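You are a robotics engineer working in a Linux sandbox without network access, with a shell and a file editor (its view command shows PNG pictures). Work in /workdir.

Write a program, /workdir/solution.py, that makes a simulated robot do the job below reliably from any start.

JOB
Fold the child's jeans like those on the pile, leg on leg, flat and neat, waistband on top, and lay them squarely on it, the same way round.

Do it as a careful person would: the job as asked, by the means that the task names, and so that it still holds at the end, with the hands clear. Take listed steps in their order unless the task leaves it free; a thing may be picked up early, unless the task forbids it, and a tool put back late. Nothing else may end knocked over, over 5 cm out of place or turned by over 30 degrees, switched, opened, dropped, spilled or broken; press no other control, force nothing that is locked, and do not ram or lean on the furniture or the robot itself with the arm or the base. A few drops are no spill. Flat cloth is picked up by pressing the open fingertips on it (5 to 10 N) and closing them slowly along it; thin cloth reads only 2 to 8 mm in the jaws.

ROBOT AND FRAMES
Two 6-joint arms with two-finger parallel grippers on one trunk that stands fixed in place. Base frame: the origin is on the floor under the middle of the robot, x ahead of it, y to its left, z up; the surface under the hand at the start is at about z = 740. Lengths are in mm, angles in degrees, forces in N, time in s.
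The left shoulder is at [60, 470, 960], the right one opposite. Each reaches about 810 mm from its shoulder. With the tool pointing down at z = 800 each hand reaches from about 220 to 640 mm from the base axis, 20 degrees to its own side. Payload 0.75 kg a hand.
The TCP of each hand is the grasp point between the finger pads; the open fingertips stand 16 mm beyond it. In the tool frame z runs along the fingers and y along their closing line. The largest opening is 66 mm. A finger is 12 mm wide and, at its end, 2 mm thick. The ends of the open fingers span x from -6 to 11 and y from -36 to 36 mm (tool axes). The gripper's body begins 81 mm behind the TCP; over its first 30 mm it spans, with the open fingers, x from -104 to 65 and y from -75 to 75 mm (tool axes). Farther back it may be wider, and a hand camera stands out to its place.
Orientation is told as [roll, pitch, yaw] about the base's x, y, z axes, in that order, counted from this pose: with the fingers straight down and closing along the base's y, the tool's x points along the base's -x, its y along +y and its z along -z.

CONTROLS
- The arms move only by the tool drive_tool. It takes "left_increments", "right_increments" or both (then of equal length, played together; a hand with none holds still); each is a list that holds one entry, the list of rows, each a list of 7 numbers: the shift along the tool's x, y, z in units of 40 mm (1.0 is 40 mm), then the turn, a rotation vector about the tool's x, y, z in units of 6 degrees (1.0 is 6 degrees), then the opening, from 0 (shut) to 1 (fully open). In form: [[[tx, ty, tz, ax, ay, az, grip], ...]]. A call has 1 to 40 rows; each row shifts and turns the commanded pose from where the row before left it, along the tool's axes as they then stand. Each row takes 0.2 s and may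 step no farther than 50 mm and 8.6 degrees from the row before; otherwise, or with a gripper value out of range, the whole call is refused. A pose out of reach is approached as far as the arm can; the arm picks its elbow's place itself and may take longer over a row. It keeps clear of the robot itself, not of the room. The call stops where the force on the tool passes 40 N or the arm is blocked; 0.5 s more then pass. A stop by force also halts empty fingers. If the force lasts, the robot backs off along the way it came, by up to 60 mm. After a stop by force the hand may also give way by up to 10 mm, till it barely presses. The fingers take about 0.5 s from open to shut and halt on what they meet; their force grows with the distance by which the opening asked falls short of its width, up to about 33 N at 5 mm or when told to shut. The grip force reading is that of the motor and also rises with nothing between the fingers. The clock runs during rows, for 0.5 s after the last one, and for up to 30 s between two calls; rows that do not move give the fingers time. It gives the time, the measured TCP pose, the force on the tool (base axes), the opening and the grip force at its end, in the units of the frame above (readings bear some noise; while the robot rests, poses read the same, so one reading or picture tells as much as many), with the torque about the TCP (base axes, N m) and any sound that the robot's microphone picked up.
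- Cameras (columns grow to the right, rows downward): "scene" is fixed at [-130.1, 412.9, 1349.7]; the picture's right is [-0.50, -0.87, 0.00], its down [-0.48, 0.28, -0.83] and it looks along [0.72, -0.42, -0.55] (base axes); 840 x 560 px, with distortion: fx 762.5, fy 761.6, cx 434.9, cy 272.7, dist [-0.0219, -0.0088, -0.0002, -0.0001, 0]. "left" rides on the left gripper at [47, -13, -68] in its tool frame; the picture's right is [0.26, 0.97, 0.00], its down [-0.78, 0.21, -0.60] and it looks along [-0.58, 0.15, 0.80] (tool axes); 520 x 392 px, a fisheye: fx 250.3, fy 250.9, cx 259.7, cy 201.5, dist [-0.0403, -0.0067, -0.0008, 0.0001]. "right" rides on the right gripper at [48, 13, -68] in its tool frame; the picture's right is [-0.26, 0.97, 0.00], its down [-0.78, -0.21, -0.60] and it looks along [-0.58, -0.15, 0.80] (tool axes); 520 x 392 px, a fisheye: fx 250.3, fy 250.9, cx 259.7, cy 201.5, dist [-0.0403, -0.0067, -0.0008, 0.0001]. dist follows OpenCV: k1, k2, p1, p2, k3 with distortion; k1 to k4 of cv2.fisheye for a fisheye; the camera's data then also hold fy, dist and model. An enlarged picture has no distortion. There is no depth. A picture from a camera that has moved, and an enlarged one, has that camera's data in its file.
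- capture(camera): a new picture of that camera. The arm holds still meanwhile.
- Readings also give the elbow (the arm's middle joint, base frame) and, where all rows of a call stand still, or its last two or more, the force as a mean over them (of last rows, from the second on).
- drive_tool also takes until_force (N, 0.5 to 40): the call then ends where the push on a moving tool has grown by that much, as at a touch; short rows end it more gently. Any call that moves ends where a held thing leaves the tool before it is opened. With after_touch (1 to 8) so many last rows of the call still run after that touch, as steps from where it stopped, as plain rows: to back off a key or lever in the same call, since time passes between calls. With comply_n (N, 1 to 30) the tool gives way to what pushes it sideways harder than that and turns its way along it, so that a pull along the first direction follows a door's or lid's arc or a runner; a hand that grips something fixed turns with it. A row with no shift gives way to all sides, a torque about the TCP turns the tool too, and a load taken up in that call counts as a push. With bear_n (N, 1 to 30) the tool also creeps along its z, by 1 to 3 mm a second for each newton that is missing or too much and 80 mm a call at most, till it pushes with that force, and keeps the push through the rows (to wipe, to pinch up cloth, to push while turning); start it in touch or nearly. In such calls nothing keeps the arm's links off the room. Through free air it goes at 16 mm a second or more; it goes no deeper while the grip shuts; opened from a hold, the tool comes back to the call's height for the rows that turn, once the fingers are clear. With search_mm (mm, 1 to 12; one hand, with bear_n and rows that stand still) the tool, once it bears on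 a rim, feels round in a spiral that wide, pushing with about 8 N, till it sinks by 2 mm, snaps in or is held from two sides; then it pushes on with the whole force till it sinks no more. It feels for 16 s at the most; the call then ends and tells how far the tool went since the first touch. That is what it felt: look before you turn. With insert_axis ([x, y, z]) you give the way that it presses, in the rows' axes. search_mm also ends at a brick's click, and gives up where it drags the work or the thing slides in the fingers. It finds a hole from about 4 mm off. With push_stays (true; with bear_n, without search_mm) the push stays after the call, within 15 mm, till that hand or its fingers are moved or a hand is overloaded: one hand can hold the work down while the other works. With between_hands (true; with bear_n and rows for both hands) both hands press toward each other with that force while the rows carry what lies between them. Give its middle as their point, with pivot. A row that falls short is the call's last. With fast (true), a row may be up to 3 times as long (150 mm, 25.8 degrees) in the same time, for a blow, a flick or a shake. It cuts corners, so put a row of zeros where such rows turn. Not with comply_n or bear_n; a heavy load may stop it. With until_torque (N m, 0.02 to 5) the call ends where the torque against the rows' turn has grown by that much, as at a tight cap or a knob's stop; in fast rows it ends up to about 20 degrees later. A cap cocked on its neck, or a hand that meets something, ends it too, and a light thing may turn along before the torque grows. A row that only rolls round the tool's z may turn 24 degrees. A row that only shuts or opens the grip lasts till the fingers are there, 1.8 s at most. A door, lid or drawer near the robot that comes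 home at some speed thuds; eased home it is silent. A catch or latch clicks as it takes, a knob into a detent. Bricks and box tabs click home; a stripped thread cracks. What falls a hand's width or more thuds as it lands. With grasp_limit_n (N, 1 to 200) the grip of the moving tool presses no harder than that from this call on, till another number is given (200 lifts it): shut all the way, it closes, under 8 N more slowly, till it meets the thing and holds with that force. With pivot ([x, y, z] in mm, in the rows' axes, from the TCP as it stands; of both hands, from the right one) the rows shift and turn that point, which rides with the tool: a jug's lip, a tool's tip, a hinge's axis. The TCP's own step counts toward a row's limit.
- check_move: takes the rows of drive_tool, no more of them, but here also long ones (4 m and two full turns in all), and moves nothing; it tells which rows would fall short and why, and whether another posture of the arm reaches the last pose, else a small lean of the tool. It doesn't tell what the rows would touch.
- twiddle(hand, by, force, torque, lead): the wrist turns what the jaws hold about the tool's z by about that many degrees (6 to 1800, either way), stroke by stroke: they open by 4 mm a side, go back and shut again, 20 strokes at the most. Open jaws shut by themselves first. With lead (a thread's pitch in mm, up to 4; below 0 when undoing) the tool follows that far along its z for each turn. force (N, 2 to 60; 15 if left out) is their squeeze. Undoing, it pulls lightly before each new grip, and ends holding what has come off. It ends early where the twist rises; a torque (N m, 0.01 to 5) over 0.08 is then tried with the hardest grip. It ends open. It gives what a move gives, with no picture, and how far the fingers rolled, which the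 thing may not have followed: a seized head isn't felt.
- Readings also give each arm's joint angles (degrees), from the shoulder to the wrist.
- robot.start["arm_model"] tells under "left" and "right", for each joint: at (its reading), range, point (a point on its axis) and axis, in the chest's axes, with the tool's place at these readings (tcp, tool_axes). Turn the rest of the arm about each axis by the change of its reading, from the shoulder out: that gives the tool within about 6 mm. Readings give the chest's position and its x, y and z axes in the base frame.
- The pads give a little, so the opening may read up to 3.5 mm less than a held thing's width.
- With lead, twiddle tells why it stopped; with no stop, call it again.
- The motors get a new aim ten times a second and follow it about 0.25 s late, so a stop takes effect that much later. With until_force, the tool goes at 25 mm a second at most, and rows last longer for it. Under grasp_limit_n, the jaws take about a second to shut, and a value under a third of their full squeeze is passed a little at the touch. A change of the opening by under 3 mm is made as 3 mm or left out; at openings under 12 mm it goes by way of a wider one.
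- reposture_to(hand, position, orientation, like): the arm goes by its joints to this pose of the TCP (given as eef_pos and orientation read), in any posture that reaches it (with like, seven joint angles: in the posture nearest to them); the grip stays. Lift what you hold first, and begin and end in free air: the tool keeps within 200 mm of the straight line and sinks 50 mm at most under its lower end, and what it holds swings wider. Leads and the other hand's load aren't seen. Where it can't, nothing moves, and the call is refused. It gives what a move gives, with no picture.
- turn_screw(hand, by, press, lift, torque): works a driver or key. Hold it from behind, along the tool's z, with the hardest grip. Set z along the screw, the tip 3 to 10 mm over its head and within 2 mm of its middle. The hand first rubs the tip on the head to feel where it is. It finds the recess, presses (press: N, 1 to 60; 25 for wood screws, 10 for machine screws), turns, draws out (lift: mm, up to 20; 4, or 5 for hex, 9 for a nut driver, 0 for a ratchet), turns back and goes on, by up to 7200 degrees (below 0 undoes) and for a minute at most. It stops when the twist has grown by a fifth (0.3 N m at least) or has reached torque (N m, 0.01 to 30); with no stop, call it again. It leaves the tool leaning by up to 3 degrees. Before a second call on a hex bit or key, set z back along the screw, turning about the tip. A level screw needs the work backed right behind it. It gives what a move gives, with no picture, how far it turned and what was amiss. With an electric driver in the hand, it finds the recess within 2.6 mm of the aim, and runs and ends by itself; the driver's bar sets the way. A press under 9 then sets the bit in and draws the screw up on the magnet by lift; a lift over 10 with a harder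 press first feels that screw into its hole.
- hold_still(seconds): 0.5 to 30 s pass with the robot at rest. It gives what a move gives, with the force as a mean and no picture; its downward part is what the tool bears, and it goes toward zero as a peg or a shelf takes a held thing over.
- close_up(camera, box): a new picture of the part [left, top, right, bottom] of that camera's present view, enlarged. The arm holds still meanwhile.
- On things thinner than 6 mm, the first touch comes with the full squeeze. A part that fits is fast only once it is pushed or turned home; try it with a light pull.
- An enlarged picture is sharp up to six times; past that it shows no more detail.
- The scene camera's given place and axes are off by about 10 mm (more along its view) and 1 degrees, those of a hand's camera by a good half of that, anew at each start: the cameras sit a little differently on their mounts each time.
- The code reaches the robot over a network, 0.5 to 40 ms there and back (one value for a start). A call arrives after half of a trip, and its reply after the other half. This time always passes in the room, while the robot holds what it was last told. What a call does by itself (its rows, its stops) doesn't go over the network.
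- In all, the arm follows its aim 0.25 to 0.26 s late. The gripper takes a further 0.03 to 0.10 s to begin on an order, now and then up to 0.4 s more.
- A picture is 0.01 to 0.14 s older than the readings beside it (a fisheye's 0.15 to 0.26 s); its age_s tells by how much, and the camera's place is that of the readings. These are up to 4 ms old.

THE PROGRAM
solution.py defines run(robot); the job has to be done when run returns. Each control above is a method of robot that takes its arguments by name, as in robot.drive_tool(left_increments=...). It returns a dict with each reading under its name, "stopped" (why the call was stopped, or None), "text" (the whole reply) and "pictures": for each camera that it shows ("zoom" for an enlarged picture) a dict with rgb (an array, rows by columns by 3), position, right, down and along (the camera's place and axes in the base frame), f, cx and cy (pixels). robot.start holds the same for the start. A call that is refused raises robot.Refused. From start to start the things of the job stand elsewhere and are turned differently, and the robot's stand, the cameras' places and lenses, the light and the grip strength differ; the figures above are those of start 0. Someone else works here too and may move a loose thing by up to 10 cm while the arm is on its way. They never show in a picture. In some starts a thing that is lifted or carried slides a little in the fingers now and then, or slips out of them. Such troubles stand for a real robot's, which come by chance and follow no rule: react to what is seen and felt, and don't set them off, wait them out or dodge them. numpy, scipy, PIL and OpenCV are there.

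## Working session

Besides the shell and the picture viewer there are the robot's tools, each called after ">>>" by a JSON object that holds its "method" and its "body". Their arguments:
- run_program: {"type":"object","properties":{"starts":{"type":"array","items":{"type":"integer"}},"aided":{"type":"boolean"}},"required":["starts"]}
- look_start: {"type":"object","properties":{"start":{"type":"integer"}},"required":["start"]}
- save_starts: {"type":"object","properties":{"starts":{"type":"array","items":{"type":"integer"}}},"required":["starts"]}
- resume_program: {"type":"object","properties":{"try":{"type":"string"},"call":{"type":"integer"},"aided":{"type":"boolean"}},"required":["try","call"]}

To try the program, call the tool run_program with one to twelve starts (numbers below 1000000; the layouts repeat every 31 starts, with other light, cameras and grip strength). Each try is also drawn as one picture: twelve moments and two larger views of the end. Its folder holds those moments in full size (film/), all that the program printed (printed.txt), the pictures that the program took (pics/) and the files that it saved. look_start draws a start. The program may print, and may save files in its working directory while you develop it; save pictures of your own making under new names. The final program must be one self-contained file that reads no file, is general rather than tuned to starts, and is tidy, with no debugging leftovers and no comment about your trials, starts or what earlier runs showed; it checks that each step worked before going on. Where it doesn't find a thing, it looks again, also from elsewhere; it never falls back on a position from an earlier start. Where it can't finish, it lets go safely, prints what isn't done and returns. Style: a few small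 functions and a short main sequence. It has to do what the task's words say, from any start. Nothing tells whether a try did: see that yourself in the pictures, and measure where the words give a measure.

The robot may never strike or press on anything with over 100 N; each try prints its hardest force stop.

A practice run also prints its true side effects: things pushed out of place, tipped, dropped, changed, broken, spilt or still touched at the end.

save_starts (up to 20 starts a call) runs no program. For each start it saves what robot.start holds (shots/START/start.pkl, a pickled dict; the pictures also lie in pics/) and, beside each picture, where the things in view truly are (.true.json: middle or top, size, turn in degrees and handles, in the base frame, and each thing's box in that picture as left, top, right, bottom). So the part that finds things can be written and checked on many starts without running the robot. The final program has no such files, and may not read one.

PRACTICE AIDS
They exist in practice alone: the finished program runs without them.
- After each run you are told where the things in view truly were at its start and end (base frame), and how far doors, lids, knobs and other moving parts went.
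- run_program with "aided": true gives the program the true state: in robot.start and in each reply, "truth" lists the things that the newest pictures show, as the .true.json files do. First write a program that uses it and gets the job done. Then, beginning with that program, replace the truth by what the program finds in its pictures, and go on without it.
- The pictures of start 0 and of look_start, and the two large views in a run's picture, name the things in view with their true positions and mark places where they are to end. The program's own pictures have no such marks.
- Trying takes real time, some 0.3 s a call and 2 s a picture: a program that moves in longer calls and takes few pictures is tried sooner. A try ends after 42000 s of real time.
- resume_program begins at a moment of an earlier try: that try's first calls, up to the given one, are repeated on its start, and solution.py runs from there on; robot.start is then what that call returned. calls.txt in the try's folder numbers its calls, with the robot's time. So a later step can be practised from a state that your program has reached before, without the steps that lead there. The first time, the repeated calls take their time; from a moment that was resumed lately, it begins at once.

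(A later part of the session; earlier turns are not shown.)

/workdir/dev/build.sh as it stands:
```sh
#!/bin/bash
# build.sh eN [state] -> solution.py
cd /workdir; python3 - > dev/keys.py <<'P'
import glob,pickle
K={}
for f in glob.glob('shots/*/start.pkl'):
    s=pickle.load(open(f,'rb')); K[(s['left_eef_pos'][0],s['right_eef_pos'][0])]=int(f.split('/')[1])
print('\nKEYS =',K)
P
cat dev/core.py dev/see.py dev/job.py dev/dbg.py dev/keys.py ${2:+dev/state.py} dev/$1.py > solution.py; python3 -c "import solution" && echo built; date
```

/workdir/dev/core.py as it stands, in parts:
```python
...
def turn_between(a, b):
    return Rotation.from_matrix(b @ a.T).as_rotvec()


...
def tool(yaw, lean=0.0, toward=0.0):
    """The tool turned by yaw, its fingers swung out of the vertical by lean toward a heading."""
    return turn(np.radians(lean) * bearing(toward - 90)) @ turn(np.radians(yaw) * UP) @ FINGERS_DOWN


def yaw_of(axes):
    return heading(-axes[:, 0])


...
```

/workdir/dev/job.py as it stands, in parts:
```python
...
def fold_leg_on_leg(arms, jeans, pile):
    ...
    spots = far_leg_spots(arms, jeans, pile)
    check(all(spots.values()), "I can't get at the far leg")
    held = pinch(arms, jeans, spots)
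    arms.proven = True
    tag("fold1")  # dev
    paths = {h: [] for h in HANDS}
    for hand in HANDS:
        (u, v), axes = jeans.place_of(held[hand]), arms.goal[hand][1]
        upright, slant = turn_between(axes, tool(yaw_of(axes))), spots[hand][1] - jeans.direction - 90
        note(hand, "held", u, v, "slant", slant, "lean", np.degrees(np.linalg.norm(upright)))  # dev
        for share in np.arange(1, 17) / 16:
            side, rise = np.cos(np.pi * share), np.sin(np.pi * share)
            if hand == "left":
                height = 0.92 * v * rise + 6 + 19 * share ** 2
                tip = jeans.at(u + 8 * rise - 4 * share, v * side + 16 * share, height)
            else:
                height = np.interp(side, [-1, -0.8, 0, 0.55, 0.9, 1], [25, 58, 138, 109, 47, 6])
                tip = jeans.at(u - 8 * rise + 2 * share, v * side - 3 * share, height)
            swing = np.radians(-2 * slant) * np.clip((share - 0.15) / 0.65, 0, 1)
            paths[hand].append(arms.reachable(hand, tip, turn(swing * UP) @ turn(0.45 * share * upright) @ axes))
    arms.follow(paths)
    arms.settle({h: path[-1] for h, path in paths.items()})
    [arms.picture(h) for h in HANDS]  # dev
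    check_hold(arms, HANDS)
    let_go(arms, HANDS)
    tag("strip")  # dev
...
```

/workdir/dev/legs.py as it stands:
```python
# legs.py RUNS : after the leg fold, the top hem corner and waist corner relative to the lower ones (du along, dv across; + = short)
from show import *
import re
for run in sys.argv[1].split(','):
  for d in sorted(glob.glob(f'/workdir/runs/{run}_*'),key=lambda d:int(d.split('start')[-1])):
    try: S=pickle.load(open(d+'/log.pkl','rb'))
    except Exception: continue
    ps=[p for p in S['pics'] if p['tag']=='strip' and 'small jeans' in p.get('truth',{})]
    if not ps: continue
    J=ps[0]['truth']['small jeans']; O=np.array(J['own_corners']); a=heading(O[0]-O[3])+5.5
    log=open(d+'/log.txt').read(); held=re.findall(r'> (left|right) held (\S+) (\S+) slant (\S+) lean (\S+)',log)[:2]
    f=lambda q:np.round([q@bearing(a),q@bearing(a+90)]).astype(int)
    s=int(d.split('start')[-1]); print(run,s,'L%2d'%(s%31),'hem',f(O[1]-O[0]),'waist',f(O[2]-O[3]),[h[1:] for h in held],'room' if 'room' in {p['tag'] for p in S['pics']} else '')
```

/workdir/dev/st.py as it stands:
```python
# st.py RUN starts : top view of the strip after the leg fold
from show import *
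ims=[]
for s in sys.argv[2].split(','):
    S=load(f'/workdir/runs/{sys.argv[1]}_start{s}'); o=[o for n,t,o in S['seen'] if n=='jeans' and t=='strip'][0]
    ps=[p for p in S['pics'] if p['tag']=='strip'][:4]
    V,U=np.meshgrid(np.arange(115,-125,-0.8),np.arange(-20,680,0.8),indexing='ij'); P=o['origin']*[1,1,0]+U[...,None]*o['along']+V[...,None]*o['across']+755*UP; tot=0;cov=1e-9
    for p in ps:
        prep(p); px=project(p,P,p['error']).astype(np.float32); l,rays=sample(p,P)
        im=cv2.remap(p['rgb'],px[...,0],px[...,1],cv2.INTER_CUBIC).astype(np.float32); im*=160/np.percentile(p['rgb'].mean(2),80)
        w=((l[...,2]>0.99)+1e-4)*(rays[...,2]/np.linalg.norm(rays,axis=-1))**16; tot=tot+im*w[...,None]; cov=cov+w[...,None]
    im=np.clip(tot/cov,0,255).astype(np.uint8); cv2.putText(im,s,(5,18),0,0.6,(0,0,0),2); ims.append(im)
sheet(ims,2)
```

View /workdir/view/a.png

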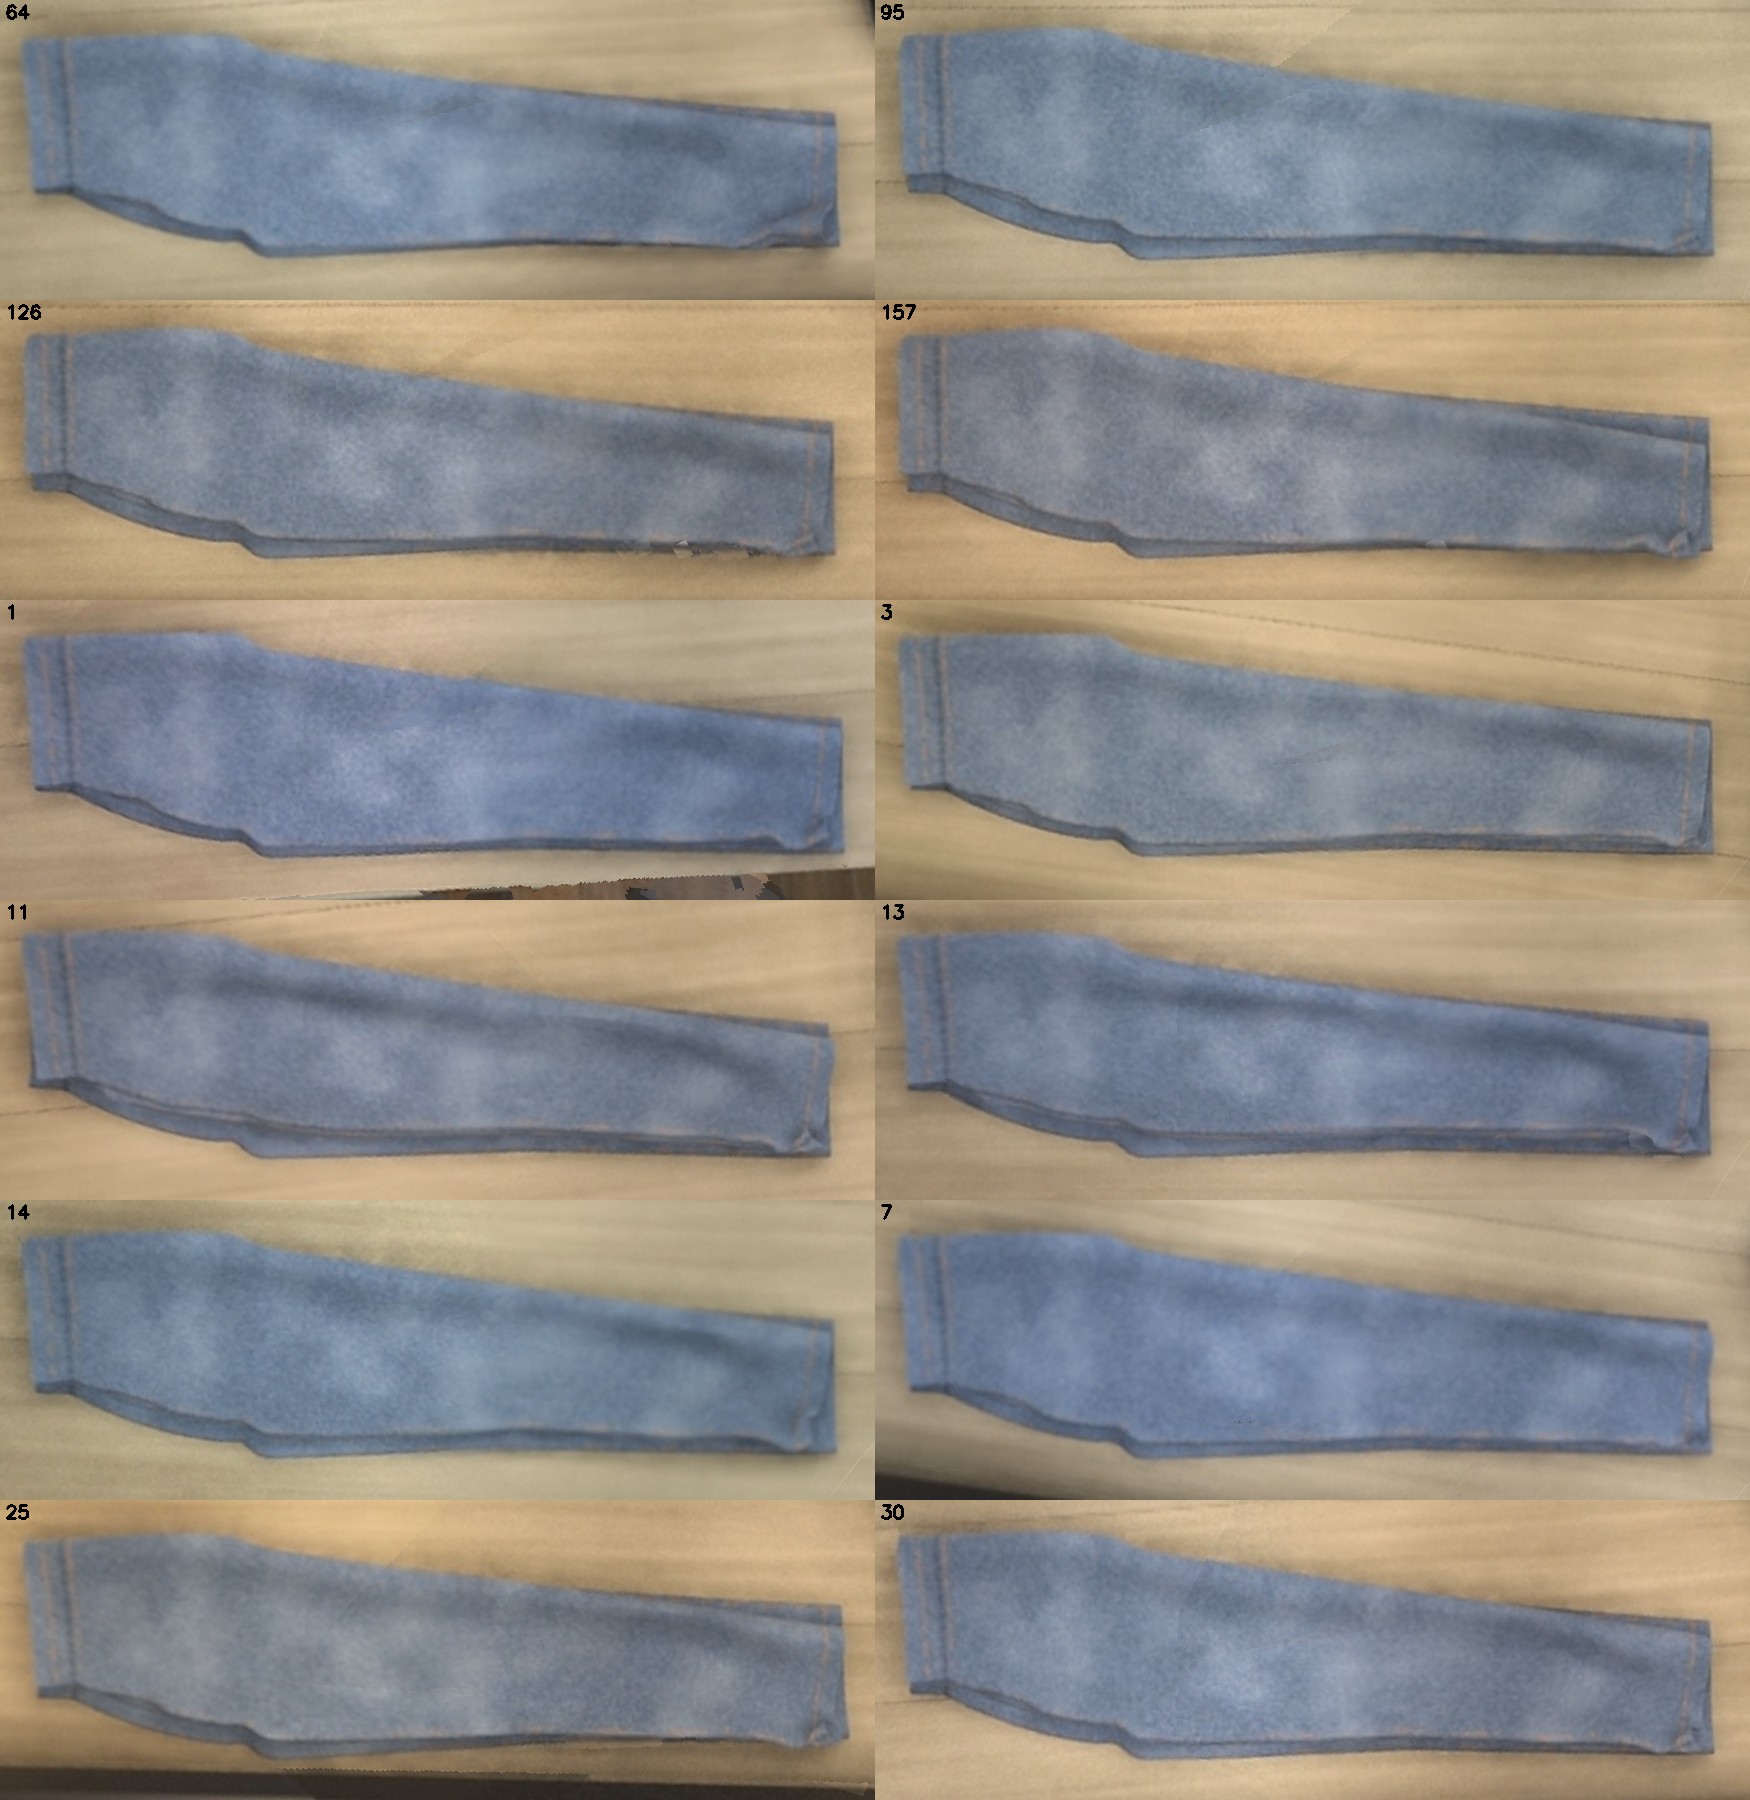

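```bash
cd /workdir/dev; cp job.py job_034.py; python3 - <<'P'
s=open('job.py').read()
s=s.replace('''        upright, slant = turn_between(axes, tool(yaw_of(axes))), spots[hand][1] - jeans.direction - 90
''','''        upright, slant = turn_between(axes, tool(yaw_of(axes))), spots[hand][1] - jeans.direction - 90
        slack = 3 + 14 * np.linalg.norm(upright)  # a leaning hand takes up more cloth
''')
s=s.replace("v * side + 16 * share, height)","v * side + 12 * share, height)")
s=s.replace("v * side - 3 * share, height)","v * side - slack * share, height)")
open('job.py','w').write(s)
P
diff job_034.py job.py; ./build.sh e5
```

```text
309a310
>         slack = 3 + 14 * np.linalg.norm(upright)  # a leaning hand takes up more cloth
315c316
<                 tip = jeans.at(u + 8 * rise - 4 * share, v * side + 16 * share, height)
---
>                 tip = jeans.at(u + 8 * rise - 4 * share, v * side + 12 * share, height)
318c319
<                 tip = jeans.at(u - 8 * rise + 2 * share, v * side - 3 * share, height)
---
>                 tip = jeans.at(u - 8 * rise + 2 * share, v * side - slack * share, height)
built
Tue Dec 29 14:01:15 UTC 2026
```

>>> {"method": "run_program", "body": {"starts": [15,46,11,13,14,3,20,24,12,18,95,7], "aided": true}}

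```text
start 15: the program ran to its end; ended at 53 s after 48 calls; force stops 0; side effects: none; picture: runs/035_start15/film.png
truly, at the start (base frame, mm): small jeans middle [555.0, 94.0, 744.0], its own corners (two of the hem, then the upper outer ends) [[332.0, -202.0, 749.0], [705.0, -245.0, 749.0], [718.0, 402.0, 748.0], [468.0, 430.0, 751.0]], the middle of its top edge [591.0, 417.0, 742.0], 100% lying open
truly, at the end (base frame, mm): small jeans middle [450.0, 105.0, 748.0], its own corners (two of the hem, then the upper outer ends) [[328.0, -198.0, 748.0], [339.0, -187.0, 763.0], [468.0, 414.0, 768.0], [483.0, 430.0, 749.0]], the middle of its top edge [592.0, 411.0, 762.0], 51% lying open; folded jeans middle [557.0, -367.0, 779.0], turned -100.0 degrees; folded jeans middle [552.0, -376.0, 753.0], turned -102.0 degrees
Done

start 46: the program ran to its end; ended at 54 s after 51 calls; force stops 0; side effects: none; picture: runs/035_start46/film.png
truly, at the start (base frame, mm): small jeans middle [555.0, 94.0, 744.0], its own corners (two of the hem, then the upper outer ends) [[332.0, -202.0, 749.0], [705.0, -245.0, 749.0], [718.0, 402.0, 748.0], [468.0, 430.0, 751.0]], the middle of its top edge [591.0, 417.0, 742.0], 100% lying open; folded jeans middle [557.0, -367.0, 779.0], turned -100.0 degrees; folded jeans middle [552.0, -376.0, 753.0], turned -102.0 degrees
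truly, at the end (base frame, mm): small jeans middle [445.0, 107.0, 747.0], its own corners (two of the hem, then the upper outer ends) [[318.0, -196.0, 748.0], [334.0, -181.0, 762.0], [467.0, 418.0, 769.0], [481.0, 430.0, 748.0]], the middle of its top edge [591.0, 411.0, 759.0], 51% lying open; folded jeans middle [557.0, -367.0, 779.0], turned -100.0 degrees; folded jeans middle [552.0, -376.0, 753.0], turned -102.0 degrees
Done

start 11: the program ran to its end; ended at 53 s after 48 calls; force stops 0; side effects: none; picture: runs/035_start11/film.png
truly, at the start (base frame, mm): small jeans middle [516.0, 76.0, 744.0], its own corners (two of the hem, then the upper outer ends) [[307.0, -230.0, 749.0], [681.0, -255.0, 749.0], [665.0, 391.0, 748.0], [414.0, 408.0, 751.0]], the middle of its top edge [538.0, 400.0, 742.0], 100% lying open
truly, at the end (base frame, mm): small jeans middle [412.0, 85.0, 748.0], its own corners (two of the hem, then the upper outer ends) [[304.0, -227.0, 748.0], [317.0, -210.0, 761.0], [423.0, 397.0, 775.0], [423.0, 409.0, 749.0]], the middle of its top edge [542.0, 398.0, 755.0], 52% lying open; folded jeans middle [465.0, -392.0, 779.0], turned -92.0 degrees; folded jeans middle [462.0, -397.0, 753.0], turned -94.0 degrees
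Done

start 13: the program ran to its end; ended at 53 s after 49 calls; force stops 0; side effects: none; picture: runs/035_start13/film.png
truly, at the start (base frame, mm): small jeans middle [499.0, 120.0, 744.0], its own corners (two of the hem, then the upper outer ends) [[321.0, -205.0, 749.0], [697.0, -193.0, 749.0], [616.0, 448.0, 748.0], [365.0, 440.0, 751.0]], the middle of its top edge [489.0, 445.0, 742.0], 100% lying open
truly, at the end (base frame, mm): small jeans middle [391.0, 118.0, 747.0], its own corners (two of the hem, then the upper outer ends) [[319.0, -204.0, 748.0], [323.0, -184.0, 761.0], [362.0, 436.0, 766.0], [368.0, 441.0, 748.0]], the middle of its top edge [485.0, 444.0, 756.0], 52% lying open; folded jeans middle [577.0, -377.0, 779.0], turned -84.0 degrees; folded jeans middle [569.0, -382.0, 753.0], turned -86.0 degrees
Done

start 14: the program ran to its end; ended at 53 s after 48 calls; force stops 0; side effects: none; picture: runs/035_start14/film.png
truly, at the start (base frame, mm): small jeans middle [505.0, 129.0, 744.0], its own corners (two of the hem, then the upper outer ends) [[341.0, -203.0, 749.0], [715.0, -176.0, 749.0], [609.0, 462.0, 748.0], [358.0, 443.0, 751.0]], the middle of its top edge [482.0, 453.0, 742.0], 100% lying open
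truly, at the end (base frame, mm): small jeans middle [390.0, 123.0, 748.0], its own corners (two of the hem, then the upper outer ends) [[331.0, -201.0, 748.0], [342.0, -160.0, 774.0], [351.0, 438.0, 768.0], [365.0, 444.0, 748.0]], the middle of its top edge [476.0, 449.0, 759.0], 53% lying open; folded jeans middle [496.0, -405.0, 779.0], turned -118.0 degrees; folded jeans middle [489.0, -410.0, 753.0], turned -120.0 degrees
Done

start 3: the program ran to its end; ended at 56 s after 51 calls; force stops 0; side effects: none; picture: runs/035_start3/film.png
truly, at the start (base frame, mm): small jeans middle [441.0, 149.0, 744.0], its own corners (two of the hem, then the upper outer ends) [[307.0, -196.0, 749.0], [677.0, -137.0, 749.0], [516.0, 490.0, 748.0], [268.0, 449.0, 751.0]], the middle of its top edge [390.0, 470.0, 742.0], 100% lying open; folded jeans middle [396.0, -327.0, 779.0], turned -87.0 degrees; folded jeans middle [389.0, -330.0, 753.0], turned -89.0 degrees
truly, at the end (base frame, mm): small jeans middle [331.0, 134.0, 747.0], its own corners (two of the hem, then the upper outer ends) [[304.0, -195.0, 747.0], [291.0, -179.0, 761.0], [263.0, 447.0, 766.0], [271.0, 451.0, 748.0]], the middle of its top edge [385.0, 469.0, 757.0], 53% lying open; folded jeans middle [396.0, -327.0, 779.0], turned -87.0 degrees; folded jeans middle [389.0, -330.0, 753.0], turned -89.0 degrees
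Done

start 20: the program ran to its end; ended at 53 s after 47 calls; force stops 0; side effects: none; picture: runs/035_start20/film.png
truly, at the start (base frame, mm): small jeans middle [489.0, 148.0, 744.0], its own corners (two of the hem, then the upper outer ends) [[332.0, -187.0, 749.0], [706.0, -153.0, 749.0], [586.0, 483.0, 748.0], [336.0, 459.0, 751.0]], the middle of its top edge [459.0, 472.0, 742.0], 100% lying open; folded jeans middle [458.0, -351.0, 779.0], turned -78.0 degrees
truly, at the end (base frame, mm): small jeans middle [382.0, 141.0, 748.0], its own corners (two of the hem, then the upper outer ends) [[330.0, -187.0, 748.0], [329.0, -163.0, 769.0], [342.0, 458.0, 770.0], [337.0, 460.0, 749.0]], the middle of its top edge [458.0, 471.0, 751.0], 52% lying open; folded jeans middle [458.0, -351.0, 779.0], turned -78.0 degrees; folded jeans middle [450.0, -360.0, 753.0], turned -80.0 degrees
Done

start 24: the program ran to its end; ended at 50 s after 47 calls; force stops 0; side effects: none; picture: runs/035_start24/film.png
truly, at the start (base frame, mm): small jeans middle [449.0, 132.0, 744.0], its own corners (two of the hem, then the upper outer ends) [[218.0, -158.0, 749.0], [590.0, -210.0, 749.0], [620.0, 436.0, 748.0], [371.0, 470.0, 751.0]], the middle of its top edge [494.0, 454.0, 742.0], 100% lying open
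truly, at the end (base frame, mm): small jeans middle [348.0, 148.0, 748.0], its own corners (two of the hem, then the upper outer ends) [[216.0, -156.0, 748.0], [233.0, -148.0, 766.0], [387.0, 459.0, 774.0], [378.0, 471.0, 749.0]], the middle of its top edge [499.0, 451.0, 749.0], 52% lying open; folded jeans middle [513.0, -346.0, 779.0], turned -88.0 degrees; folded jeans middle [507.0, -348.0, 753.0], turned -91.0 degrees
Done

start 12: the program ran to its end; ended at 53 s after 47 calls; force stops 0; side effects: none; picture: runs/035_start12/film.png
truly, at the start (base frame, mm): small jeans middle [408.0, 134.0, 744.0], its own corners (two of the hem, then the upper outer ends) [[180.0, -159.0, 749.0], [553.0, -207.0, 749.0], [576.0, 439.0, 748.0], [327.0, 471.0, 751.0]], the middle of its top edge [449.0, 456.0, 742.0], 100% lying open; folded jeans middle [478.0, -403.0, 779.0], turned -68.0 degrees; folded jeans middle [473.0, -412.0, 753.0], turned -71.0 degrees
truly, at the end (base frame, mm): small jeans middle [301.0, 150.0, 747.0], its own corners (two of the hem, then the upper outer ends) [[179.0, -157.0, 748.0], [186.0, -141.0, 763.0], [327.0, 468.0, 768.0], [329.0, 472.0, 748.0]], the middle of its top edge [447.0, 456.0, 753.0], 52% lying open
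Done

start 18: the program ran to its end; ended at 51 s after 47 calls; force stops 0; side effects: none; picture: runs/035_start18/film.png
truly, at the start (base frame, mm): small jeans middle [414.0, 101.0, 744.0], its own corners (two of the hem, then the upper outer ends) [[188.0, -193.0, 749.0], [560.0, -239.0, 749.0], [580.0, 407.0, 748.0], [331.0, 438.0, 751.0]], the middle of its top edge [454.0, 424.0, 742.0], 100% lying open
truly, at the end (base frame, mm): small jeans middle [305.0, 115.0, 747.0], its own corners (two of the hem, then the upper outer ends) [[186.0, -191.0, 748.0], [196.0, -180.0, 762.0], [327.0, 434.0, 769.0], [334.0, 438.0, 748.0]], the middle of its top edge [449.0, 423.0, 757.0], 52% lying open; folded jeans middle [500.0, -401.0, 779.0], turned -62.0 degrees
Done

start 95: the program ran to its end; ended at 72 s after 69 calls; force stops 0; side effects: none; picture: runs/035_start95/film.png
truly, at the start (base frame, mm): small jeans middle [417.0, 137.0, 744.0], its own corners (two of the hem, then the upper outer ends) [[223.0, -179.0, 749.0], [598.0, -186.0, 749.0], [550.0, 459.0, 748.0], [299.0, 463.0, 751.0]], the middle of its top edge [423.0, 462.0, 742.0], 100% lying open; folded jeans middle [510.0, -291.0, 779.0], turned -89.0 degrees
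truly, at the end (base frame, mm): small jeans middle [318.0, 184.0, 747.0], its own corners (two of the hem, then the upper outer ends) [[242.0, -139.0, 748.0], [242.0, -123.0, 763.0], [303.0, 503.0, 770.0], [297.0, 506.0, 749.0]], the middle of its top edge [417.0, 504.0, 748.0], 52% lying open; folded jeans middle [510.0, -291.0, 779.0], turned -89.0 degrees; folded jeans middle [506.0, -293.0, 753.0], turned -92.0 degrees
Done

start 7: the program ran to its end; ended at 53 s after 46 calls; force stops 0; side effects: none; picture: runs/035_start7/film.png
truly, at the start (base frame, mm): small jeans middle [413.0, 95.0, 744.0], its own corners (two of the hem, then the upper outer ends) [[283.0, -252.0, 749.0], [653.0, -188.0, 749.0], [484.0, 437.0, 748.0], [236.0, 393.0, 751.0]], the middle of its top edge [358.0, 416.0, 742.0], 100% lying open; pitcher middle [753.0, 510.0, 825.0], turned -99.0 degrees; folded jeans middle [403.0, -388.0, 779.0], turned -63.0 degrees
truly, at the end (base frame, mm): small jeans middle [310.0, 78.0, 747.0], its own corners (two of the hem, then the upper outer ends) [[281.0, -251.0, 749.0], [289.0, -234.0, 761.0], [242.0, 389.0, 768.0], [240.0, 395.0, 749.0]], the middle of its top edge [358.0, 414.0, 753.0], 52% lying open; folded jeans middle [403.0, -388.0, 779.0], turned -63.0 degrees; folded jeans middle [399.0, -397.0, 753.0], turned -65.0 degrees
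Done
```

```bash
cd /workdir/dev; python3 legs.py 035; python3 st.py 035 15,46,11,13,14,3,20,24,12,18,95,7
```

```text
035 3 L 3 hem [-18 -11] waist [ 3 -8] [('84.0', '129.7', '18.0', '0.0'), ('620.2', '171.3', '-45.0', '42.0')] 
035 7 L 7 hem [-16  11] waist [6 1] [('84.3', '129.2', '18.0', '0.0'), ('619.5', '165.7', '-45.0', '25.0')] 
035 11 L11 hem [-18  11] waist [12  1] [('84.8', '135.0', '23.0', '42.0'), ('620.3', '166.3', '-45.0', '22.0')] 
035 12 L12 hem [-17   5] waist [ 4 -1] [('85.2', '128.0', '18.0', '0.0'), ('622.2', '166.0', '-45.0', '0.0')] 
035 13 L13 hem [-20   4] waist [ 5 -6] [('84.9', '130.4', '18.0', '10.0'), ('619.3', '168.8', '-45.0', '36.0')] 
035 14 L14 hem [-40  13] waist [  5 -14] [('84.6', '130.4', '18.0', '4.0'), ('612.1', '172.9', '-60.0', '40.0')] 
035 15 L15 hem [-12   9] waist [ 18 -13] [('85.8', '134.6', '48.0', '41.0'), ('614.4', '175.0', '-55.0', '34.0')] 
035 18 L18 hem [-12   8] waist [ 5 -6] [('84.6', '130.7', '18.0', '0.0'), ('625.3', '161.4', '-40.0', '0.0')] 
035 20 L20 hem [-24   1] waist [2 5] [('85.1', '129.2', '18.0', '0.0'), ('617.7', '171.5', '-60.0', '41.0')] 
035 24 L24 hem [-11  16] waist [10 11] [('84.5', '127.7', '18.0', '12.0'), ('624.3', '168.1', '-25.0', '8.0')] 
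035 46 L15 hem [-17  13] waist [ 14 -12] [('84.4', '136.1', '48.0', '43.4'), ('613.1', '176.0', '-50.0', '35.9')] 
035 95 L 2 hem [-16   0] waist [3 6] [('83.7', '126.8', '18.0', '0.0'), ('623.0', '149.3', '-35.0', '15.0')] room
```

View /workdir/view/a.png

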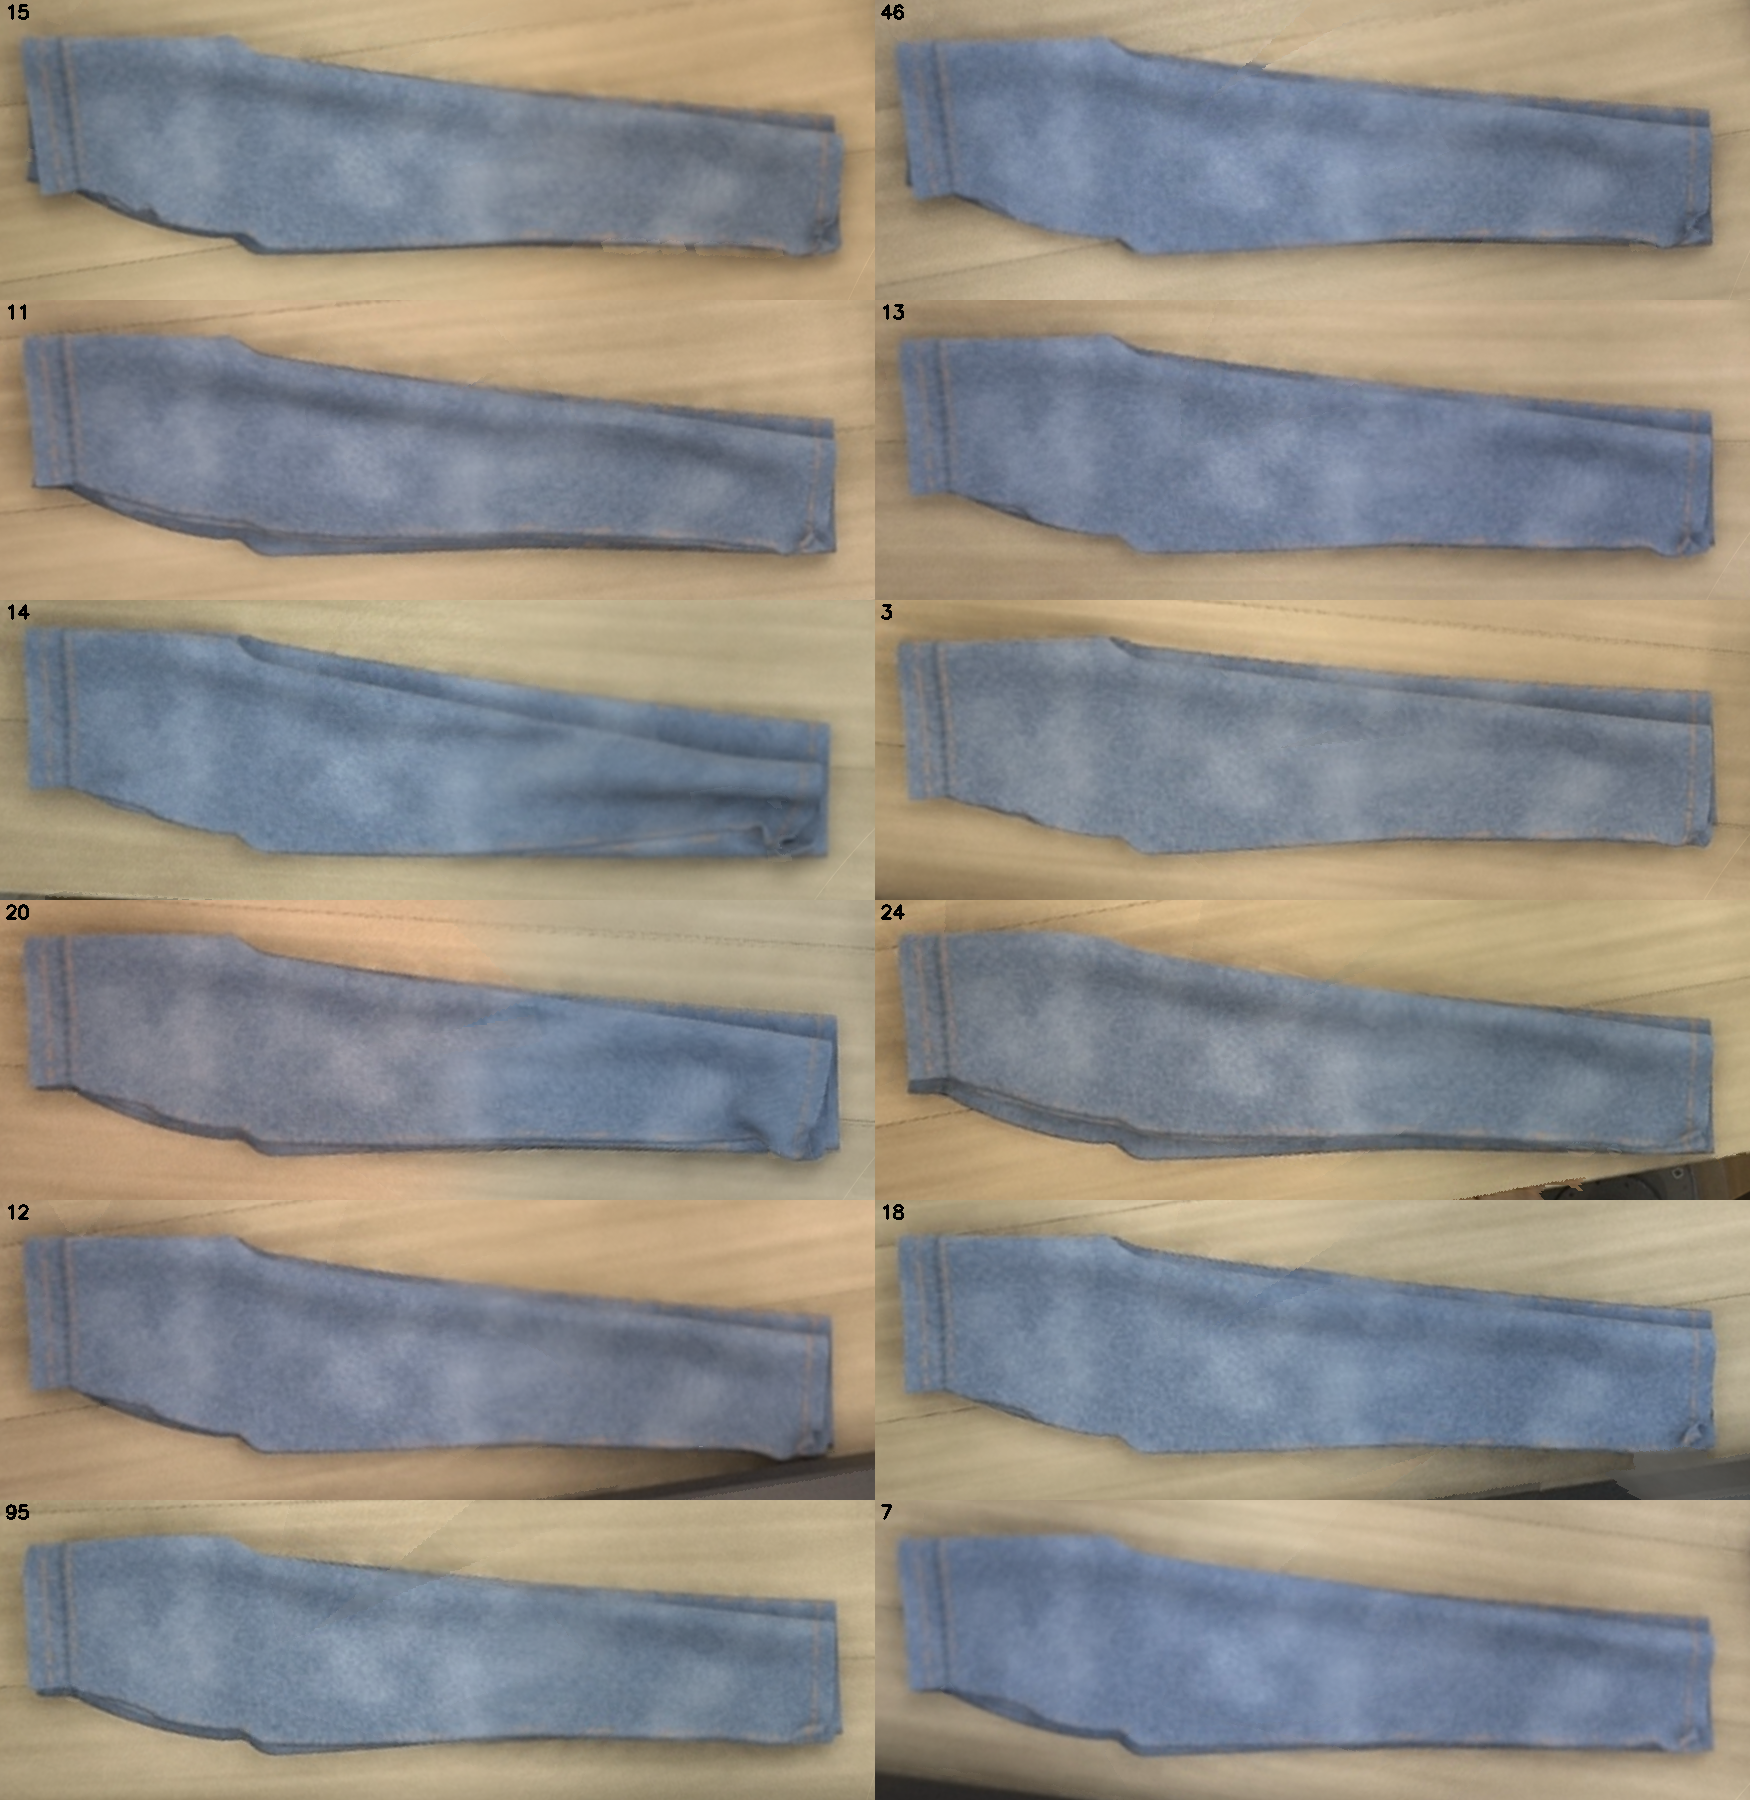

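```bash
cd /workdir/dev; cp job_034.py job.py; sed -n '/== pinch1/,$p' ../runs/035_start14/log.txt | cut -c1-200; sed -n '/== pinch1/,$p' ../runs/034_start14/log.txt | cut -c1-200
```

```text
== pinch1
  > left back 0.0 turn 0.0 lean 4.0
  > right back 0.0 turn -15.0 lean 40.0
#25 t=30.2 l goal=[640, 392, 772] off=[3, -3, 4] ang=1 F=[-2, 1, 2] w=66.0
#25 t=30.2 r goal=[712, -176, 772] off=[-3, 2, 0] ang=1 F=[-9, -4, 2] w=66.0
  > edge miss 2.5 bare% 1.3
  > edge miss -3.5 bare% 0.5
#28 t=31.2 l goal=[640, 397, 752] off=[3, -5, 5] ang=1 F=[2, -1, 2] w=66.0
#28 t=31.2 r goal=[713, -175, 756] off=[-3, 2, 0] ang=1 F=[-9, -4, 3] w=66.0
#29 t=32.1 l goal=[640, 398, 740] off=[2, -5, 6] ang=1 F=[-1, 0, 4] w=66.0
#29 t=32.1 r goal=[713, -175, 745] off=[-2, 3, 4] ang=1 F=[-10, -4, 5] w=66.0
      truth own [[341, -203, 749], [717, -174, 749], [610, 462, 747], [358, 443, 751]] box [[717, -174], [610, 462], [358, 443], [341, -203]] top 759.0 neck [482.0, 453.0, 742.0]
#30 t=32.8 l goal=[640, 398, 736] off=[3, -5, 9] ang=0 F=[-1, -1, 6] w=66.0
#30 t=32.8 r goal=[713, -175, 741] off=[0, 4, 8] ang=1 F=[-10, -4, 6] w=66.0
#31 t=33.6 l goal=[640, 398, 734] off=[3, -5, 11] ang=1 F=[-10, 0, 8] w=66.0
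#31 t=33.6 r goal=[713, -175, 738] off=[1, 5, 11] ang=1 F=[-10, -4, 7] w=66.0
      truth own [[340, -203, 749], [720, -172, 749], [610, 462, 747], [358, 443, 751]] box [[720, -172], [610, 462], [358, 443], [340, -203]] top 759.0 neck [482.0, 453.0, 742.0]
#32 t=34.3 r goal=[713, -175, 735] off=[3, 5, 14] ang=1 F=[-8, -3, 7] w=66.0
#33 t=35.1 r goal=[713, -175, 731] off=[3, 6, 18] ang=2 F=[-6, -2, 9] w=66.0
      truth own [[339, -202, 749], [709, -147, 750], [614, 457, 746], [363, 444, 751]] box [[690, -170], [614, 457], [363, 444], [339, -202]] top 759.0 neck [486.0, 454.0, 742.0]
#34 t=37.9 l goal=[598, 381, 734] off=[10, -1, 10] ang=2 F=[12, -1, 10] w=2.3
#34 t=37.9 r goal=[687, -138, 731] off=[13, -2, 18] ang=3 F=[10, 0, 10] w=2.3
== fold1
  > left held 84.6 130.4 slant 18.0 lean 4.0
  > right held 612.1 172.9 slant -60.0 lean 40.0
      truth own [[332, -201, 748], [337, -162, 761], [361, 433, 780], [365, 444, 749]] box [[440, -197], [475, 448], [365, 444], [332, -201]] top 796.0 neck [475.0, 447.0, 765.0]
#37 t=43.8 l goal=[364, 364, 765] off=[5, -4, 8] ang=1 F=[2, -3, 1] w=2.3
#37 t=43.8 r goal=[340, -173, 765] off=[-2, 5, -4] ang=1 F=[6, 6, -2] w=2.3
      truth own [[331, -202, 748], [338, -165, 764], [355, 433, 772], [366, 444, 748]] box [[439, -197], [476, 448], [354, 434], [331, -202]] top 791.0 neck [475.0, 447.0, 765.0]
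#38 t=44.6 l goal=[359, 368, 757] off=[5, -6, 7] ang=2 F=[1, -5, 3] w=2.3
#38 t=44.6 r goal=[342, -178, 769] off=[-4, 7, -5] ang=1 F=[4, 10, -3] w=2.6
      truth own [[331, -201, 748], [351, -141, 764], [351, 438, 768], [365, 444, 748]] box [[478, 450], [351, 438], [331, -201], [439, -196]] top 779.0 neck [476.0, 449.0, 759.0]
#41 t=45.8 l goal=[359, 368, 757] off=[6, -3, 6] ang=1 F=[1, 0, 1] w=66.0
#41 t=45.8 r goal=[342, -178, 769] off=[-2, 3, -6] ang=1 F=[4, 3, -3] w=66.0
      truth own [[331, -201, 748], [342, -160, 774], [351, 438, 768], [365, 444, 748]] box [[478, 450], [351, 438], [331, -201], [439, -196]] top 778.0 neck [476.0, 449.0, 759.0]
#42 t=47.1 l goal=[359, 368, 847] off=[-3, 0, -7] ang=1 F=[-1, -1, -4] w=66.0
#42 t=47.1 r goal=[342, -178, 859] off=[-5, 0, -10] ang=2 F=[0, 0, -2] w=66.0
== strip
#43 t=51.3 l goal=[401, 312, 1010] off=[-1, 2, 1] ang=0 F=[-6, 4, -3] w=66.0
#43 t=51.3 r goal=[360, -100, 1010] off=[0, 0, 3] ang=1 F=[-5, -7, -3] w=66.0
#46 t=53.4 l goal=[403, 318, 1010] off=[1, 0, 0] ang=1 F=[3, -2, 2] w=66.0
#46 t=53.4 r goal=[398, -134, 1010] off=[-1, 1, 3] ang=1 F=[0, 1, 2] w=66.0
  > SEEN jeans origin [376.5 448.3] dir -86.2 L 642.1 W 178.5
== pinch1
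  > left back 0.0 turn 0.0 lean 4.0
  > right back 0.0 turn -15.0 lean 41.0
#25 t=30.3 l goal=[640, 394, 772] off=[2, -3, 4] ang=1 F=[-5, 2, 2] w=66.0
#25 t=30.3 r goal=[712, -173, 772] off=[-3, 2, 2] ang=1 F=[-7, -3, 2] w=66.0
  > edge miss 2.5 bare% 1.1
  > edge miss -2.5 bare% 0.5
#28 t=31.3 l goal=[641, 397, 752] off=[3, -5, 5] ang=0 F=[2, -1, 2] w=66.0
#28 t=31.3 r goal=[713, -174, 755] off=[-4, 3, 0] ang=1 F=[-10, -5, 2] w=66.0
#29 t=32.2 l goal=[640, 399, 740] off=[2, -5, 6] ang=0 F=[4, -1, 3] w=66.0
#29 t=32.2 r goal=[714, -174, 745] off=[-3, 5, 4] ang=1 F=[-10, -3, 5] w=66.0
      truth own [[341, -203, 749], [718, -174, 749], [610, 462, 747], [358, 443, 751]] box [[718, -174], [610, 462], [358, 443], [341, -203]] top 759.0 neck [482.0, 453.0, 742.0]
#30 t=32.9 l goal=[640, 399, 736] off=[2, -5, 9] ang=0 F=[-5, 0, 6] w=66.0
#30 t=32.9 r goal=[714, -174, 742] off=[-1, 6, 7] ang=1 F=[-10, -4, 6] w=66.0
#31 t=33.9 l goal=[640, 399, 734] off=[4, -5, 10] ang=1 F=[5, 0, 15] w=66.0
#31 t=33.9 r goal=[714, -174, 739] off=[0, 6, 9] ang=1 F=[-6, -2, 6] w=66.0
#32 t=34.6 r goal=[714, -174, 736] off=[1, 7, 12] ang=1 F=[-10, -4, 8] w=66.0
#33 t=35.3 r goal=[714, -174, 733] off=[2, 7, 15] ang=1 F=[-4, -1, 7] w=66.0
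#34 t=36.0 r goal=[714, -174, 731] off=[3, 8, 17] ang=2 F=[-10, -4, 12] w=66.0
      truth own [[340, -202, 749], [704, -144, 751], [612, 458, 747], [362, 444, 751]] box [[690, -167], [612, 458], [362, 444], [340, -202]] top 759.0 neck [485.0, 453.0, 742.0]
#35 t=38.8 l goal=[598, 382, 734] off=[11, 0, 11] ang=2 F=[10, 0, 11] w=2.3
#35 t=38.8 r goal=[688, -137, 731] off=[13, -3, 18] ang=2 F=[8, 0, 10] w=2.6
== fold1
  > left held 84.5 131.7 slant 18.0 lean 4.0
  > right held 610.9 173.9 slant -60.0 lean 41.0
      truth own [[339, -202, 748], [342, -169, 759], [377, 438, 776], [362, 444, 749]] box [[486, 453], [362, 444], [339, -202], [447, -195]] top 781.0 neck [484.0, 453.0, 748.0]
#38 t=44.6 l goal=[366, 365, 765] off=[4, -2, 8] ang=1 F=[2, 0, 2] w=2.3
#38 t=44.6 r goal=[349, -170, 765] off=[-2, 2, -8] ang=2 F=[6, 4, -3] w=2.1
      truth own [[339, -202, 748], [344, -171, 766], [374, 438, 773], [361, 444, 749]] box [[485, 453], [361, 444], [339, -202], [447, -195]] top 777.0 neck [483.0, 453.0, 749.0]
#39 t=45.3 l goal=[362, 368, 757] off=[4, -4, 6] ang=1 F=[1, -1, 2] w=2.3
#39 t=45.3 r goal=[351, -172, 773] off=[-2, 2, -8] ang=1 F=[6, 5, -3] w=2.1
      truth own [[339, -202, 749], [359, -170, 767], [370, 439, 770], [361, 444, 749]] box [[484, 453], [361, 444], [339, -202], [447, -195]] top 771.0 neck [484.0, 453.0, 749.0]
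#42 t=46.5 l goal=[362, 368, 757] off=[2, -3, 5] ang=1 F=[-2, 0, 2] w=66.0
#42 t=46.5 r goal=[351, -172, 773] off=[-4, 0, -8] ang=1 F=[5, 4, -3] w=65.5
      truth own [[339, -202, 748], [344, -182, 758], [370, 439, 770], [361, 444, 749]] box [[485, 453], [361, 444], [339, -202], [448, -195]] top 770.0 neck [484.0, 453.0, 749.0]
#43 t=47.9 l goal=[362, 368, 847] off=[-4, 0, -6] ang=1 F=[0, 0, -3] w=66.0
#43 t=47.9 r goal=[351, -172, 863] off=[-4, -1, -12] ang=2 F=[0, 0, -4] w=65.5
== strip
#44 t=52.1 l goal=[401, 313, 1010] off=[-1, 3, 2] ang=1 F=[-6, 4, -2] w=66.0
#44 t=52.1 r goal=[360, -99, 1010] off=[0, 0, 4] ang=1 F=[-6, -6, -3] w=65.5
#47 t=54.1 l goal=[403, 319, 1010] off=[1, -2, -1] ang=1 F=[4, -2, 2] w=66.0
#47 t=54.1 r goal=[398, -134, 1010] off=[-1, 1, 3] ang=1 F=[0, 0, 0] w=65.5
  > SEEN jeans origin [390.5 454.1] dir -87.0 L 646.9 W 173.4
```

View /workdir/runs/035_start14/film.png

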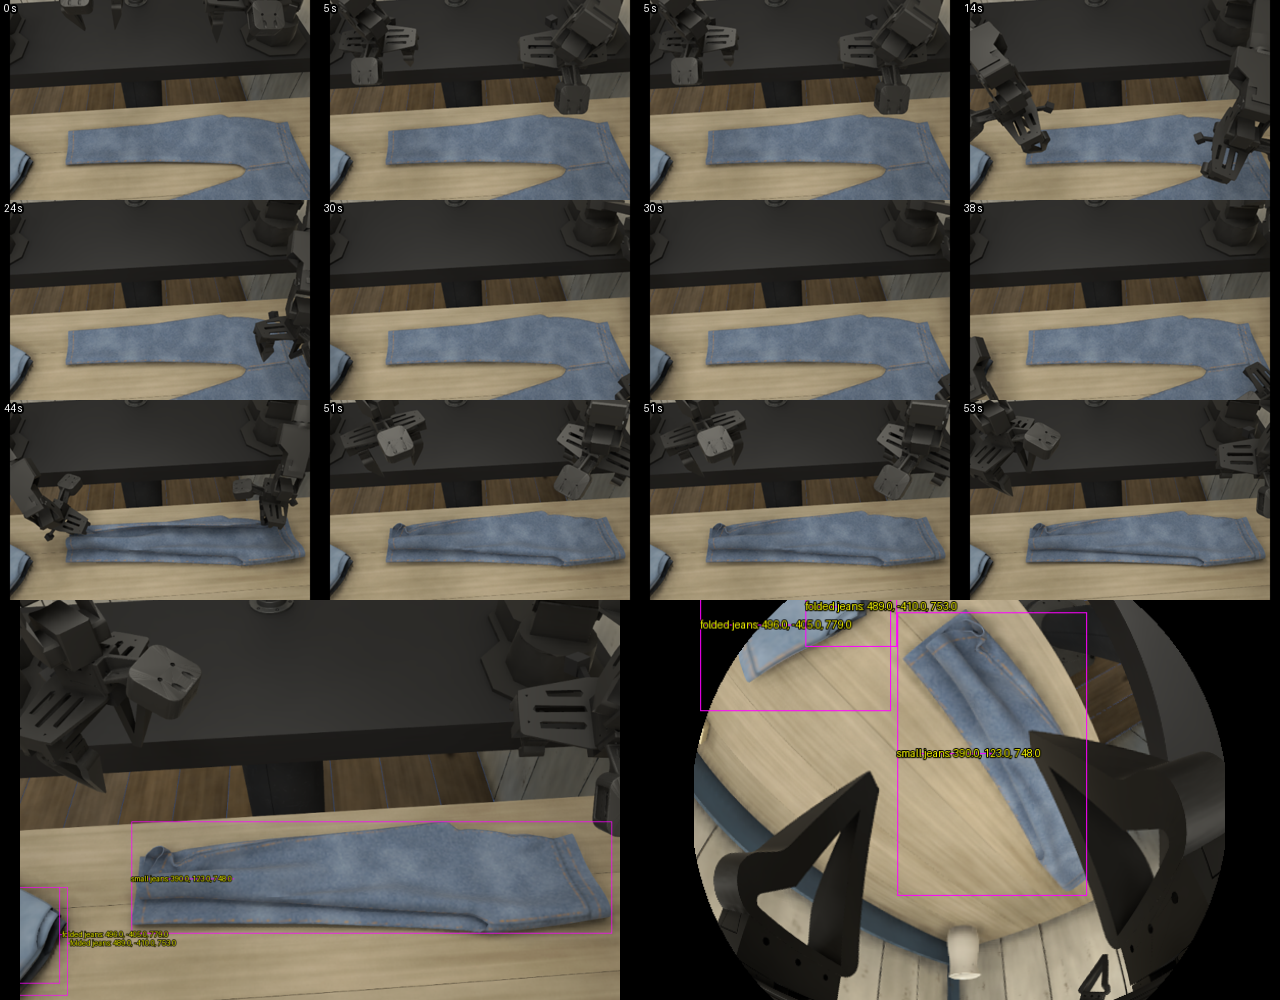

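```bash
cd /workdir/dev; ./build.sh e0
```

```text
built
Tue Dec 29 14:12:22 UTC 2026
```

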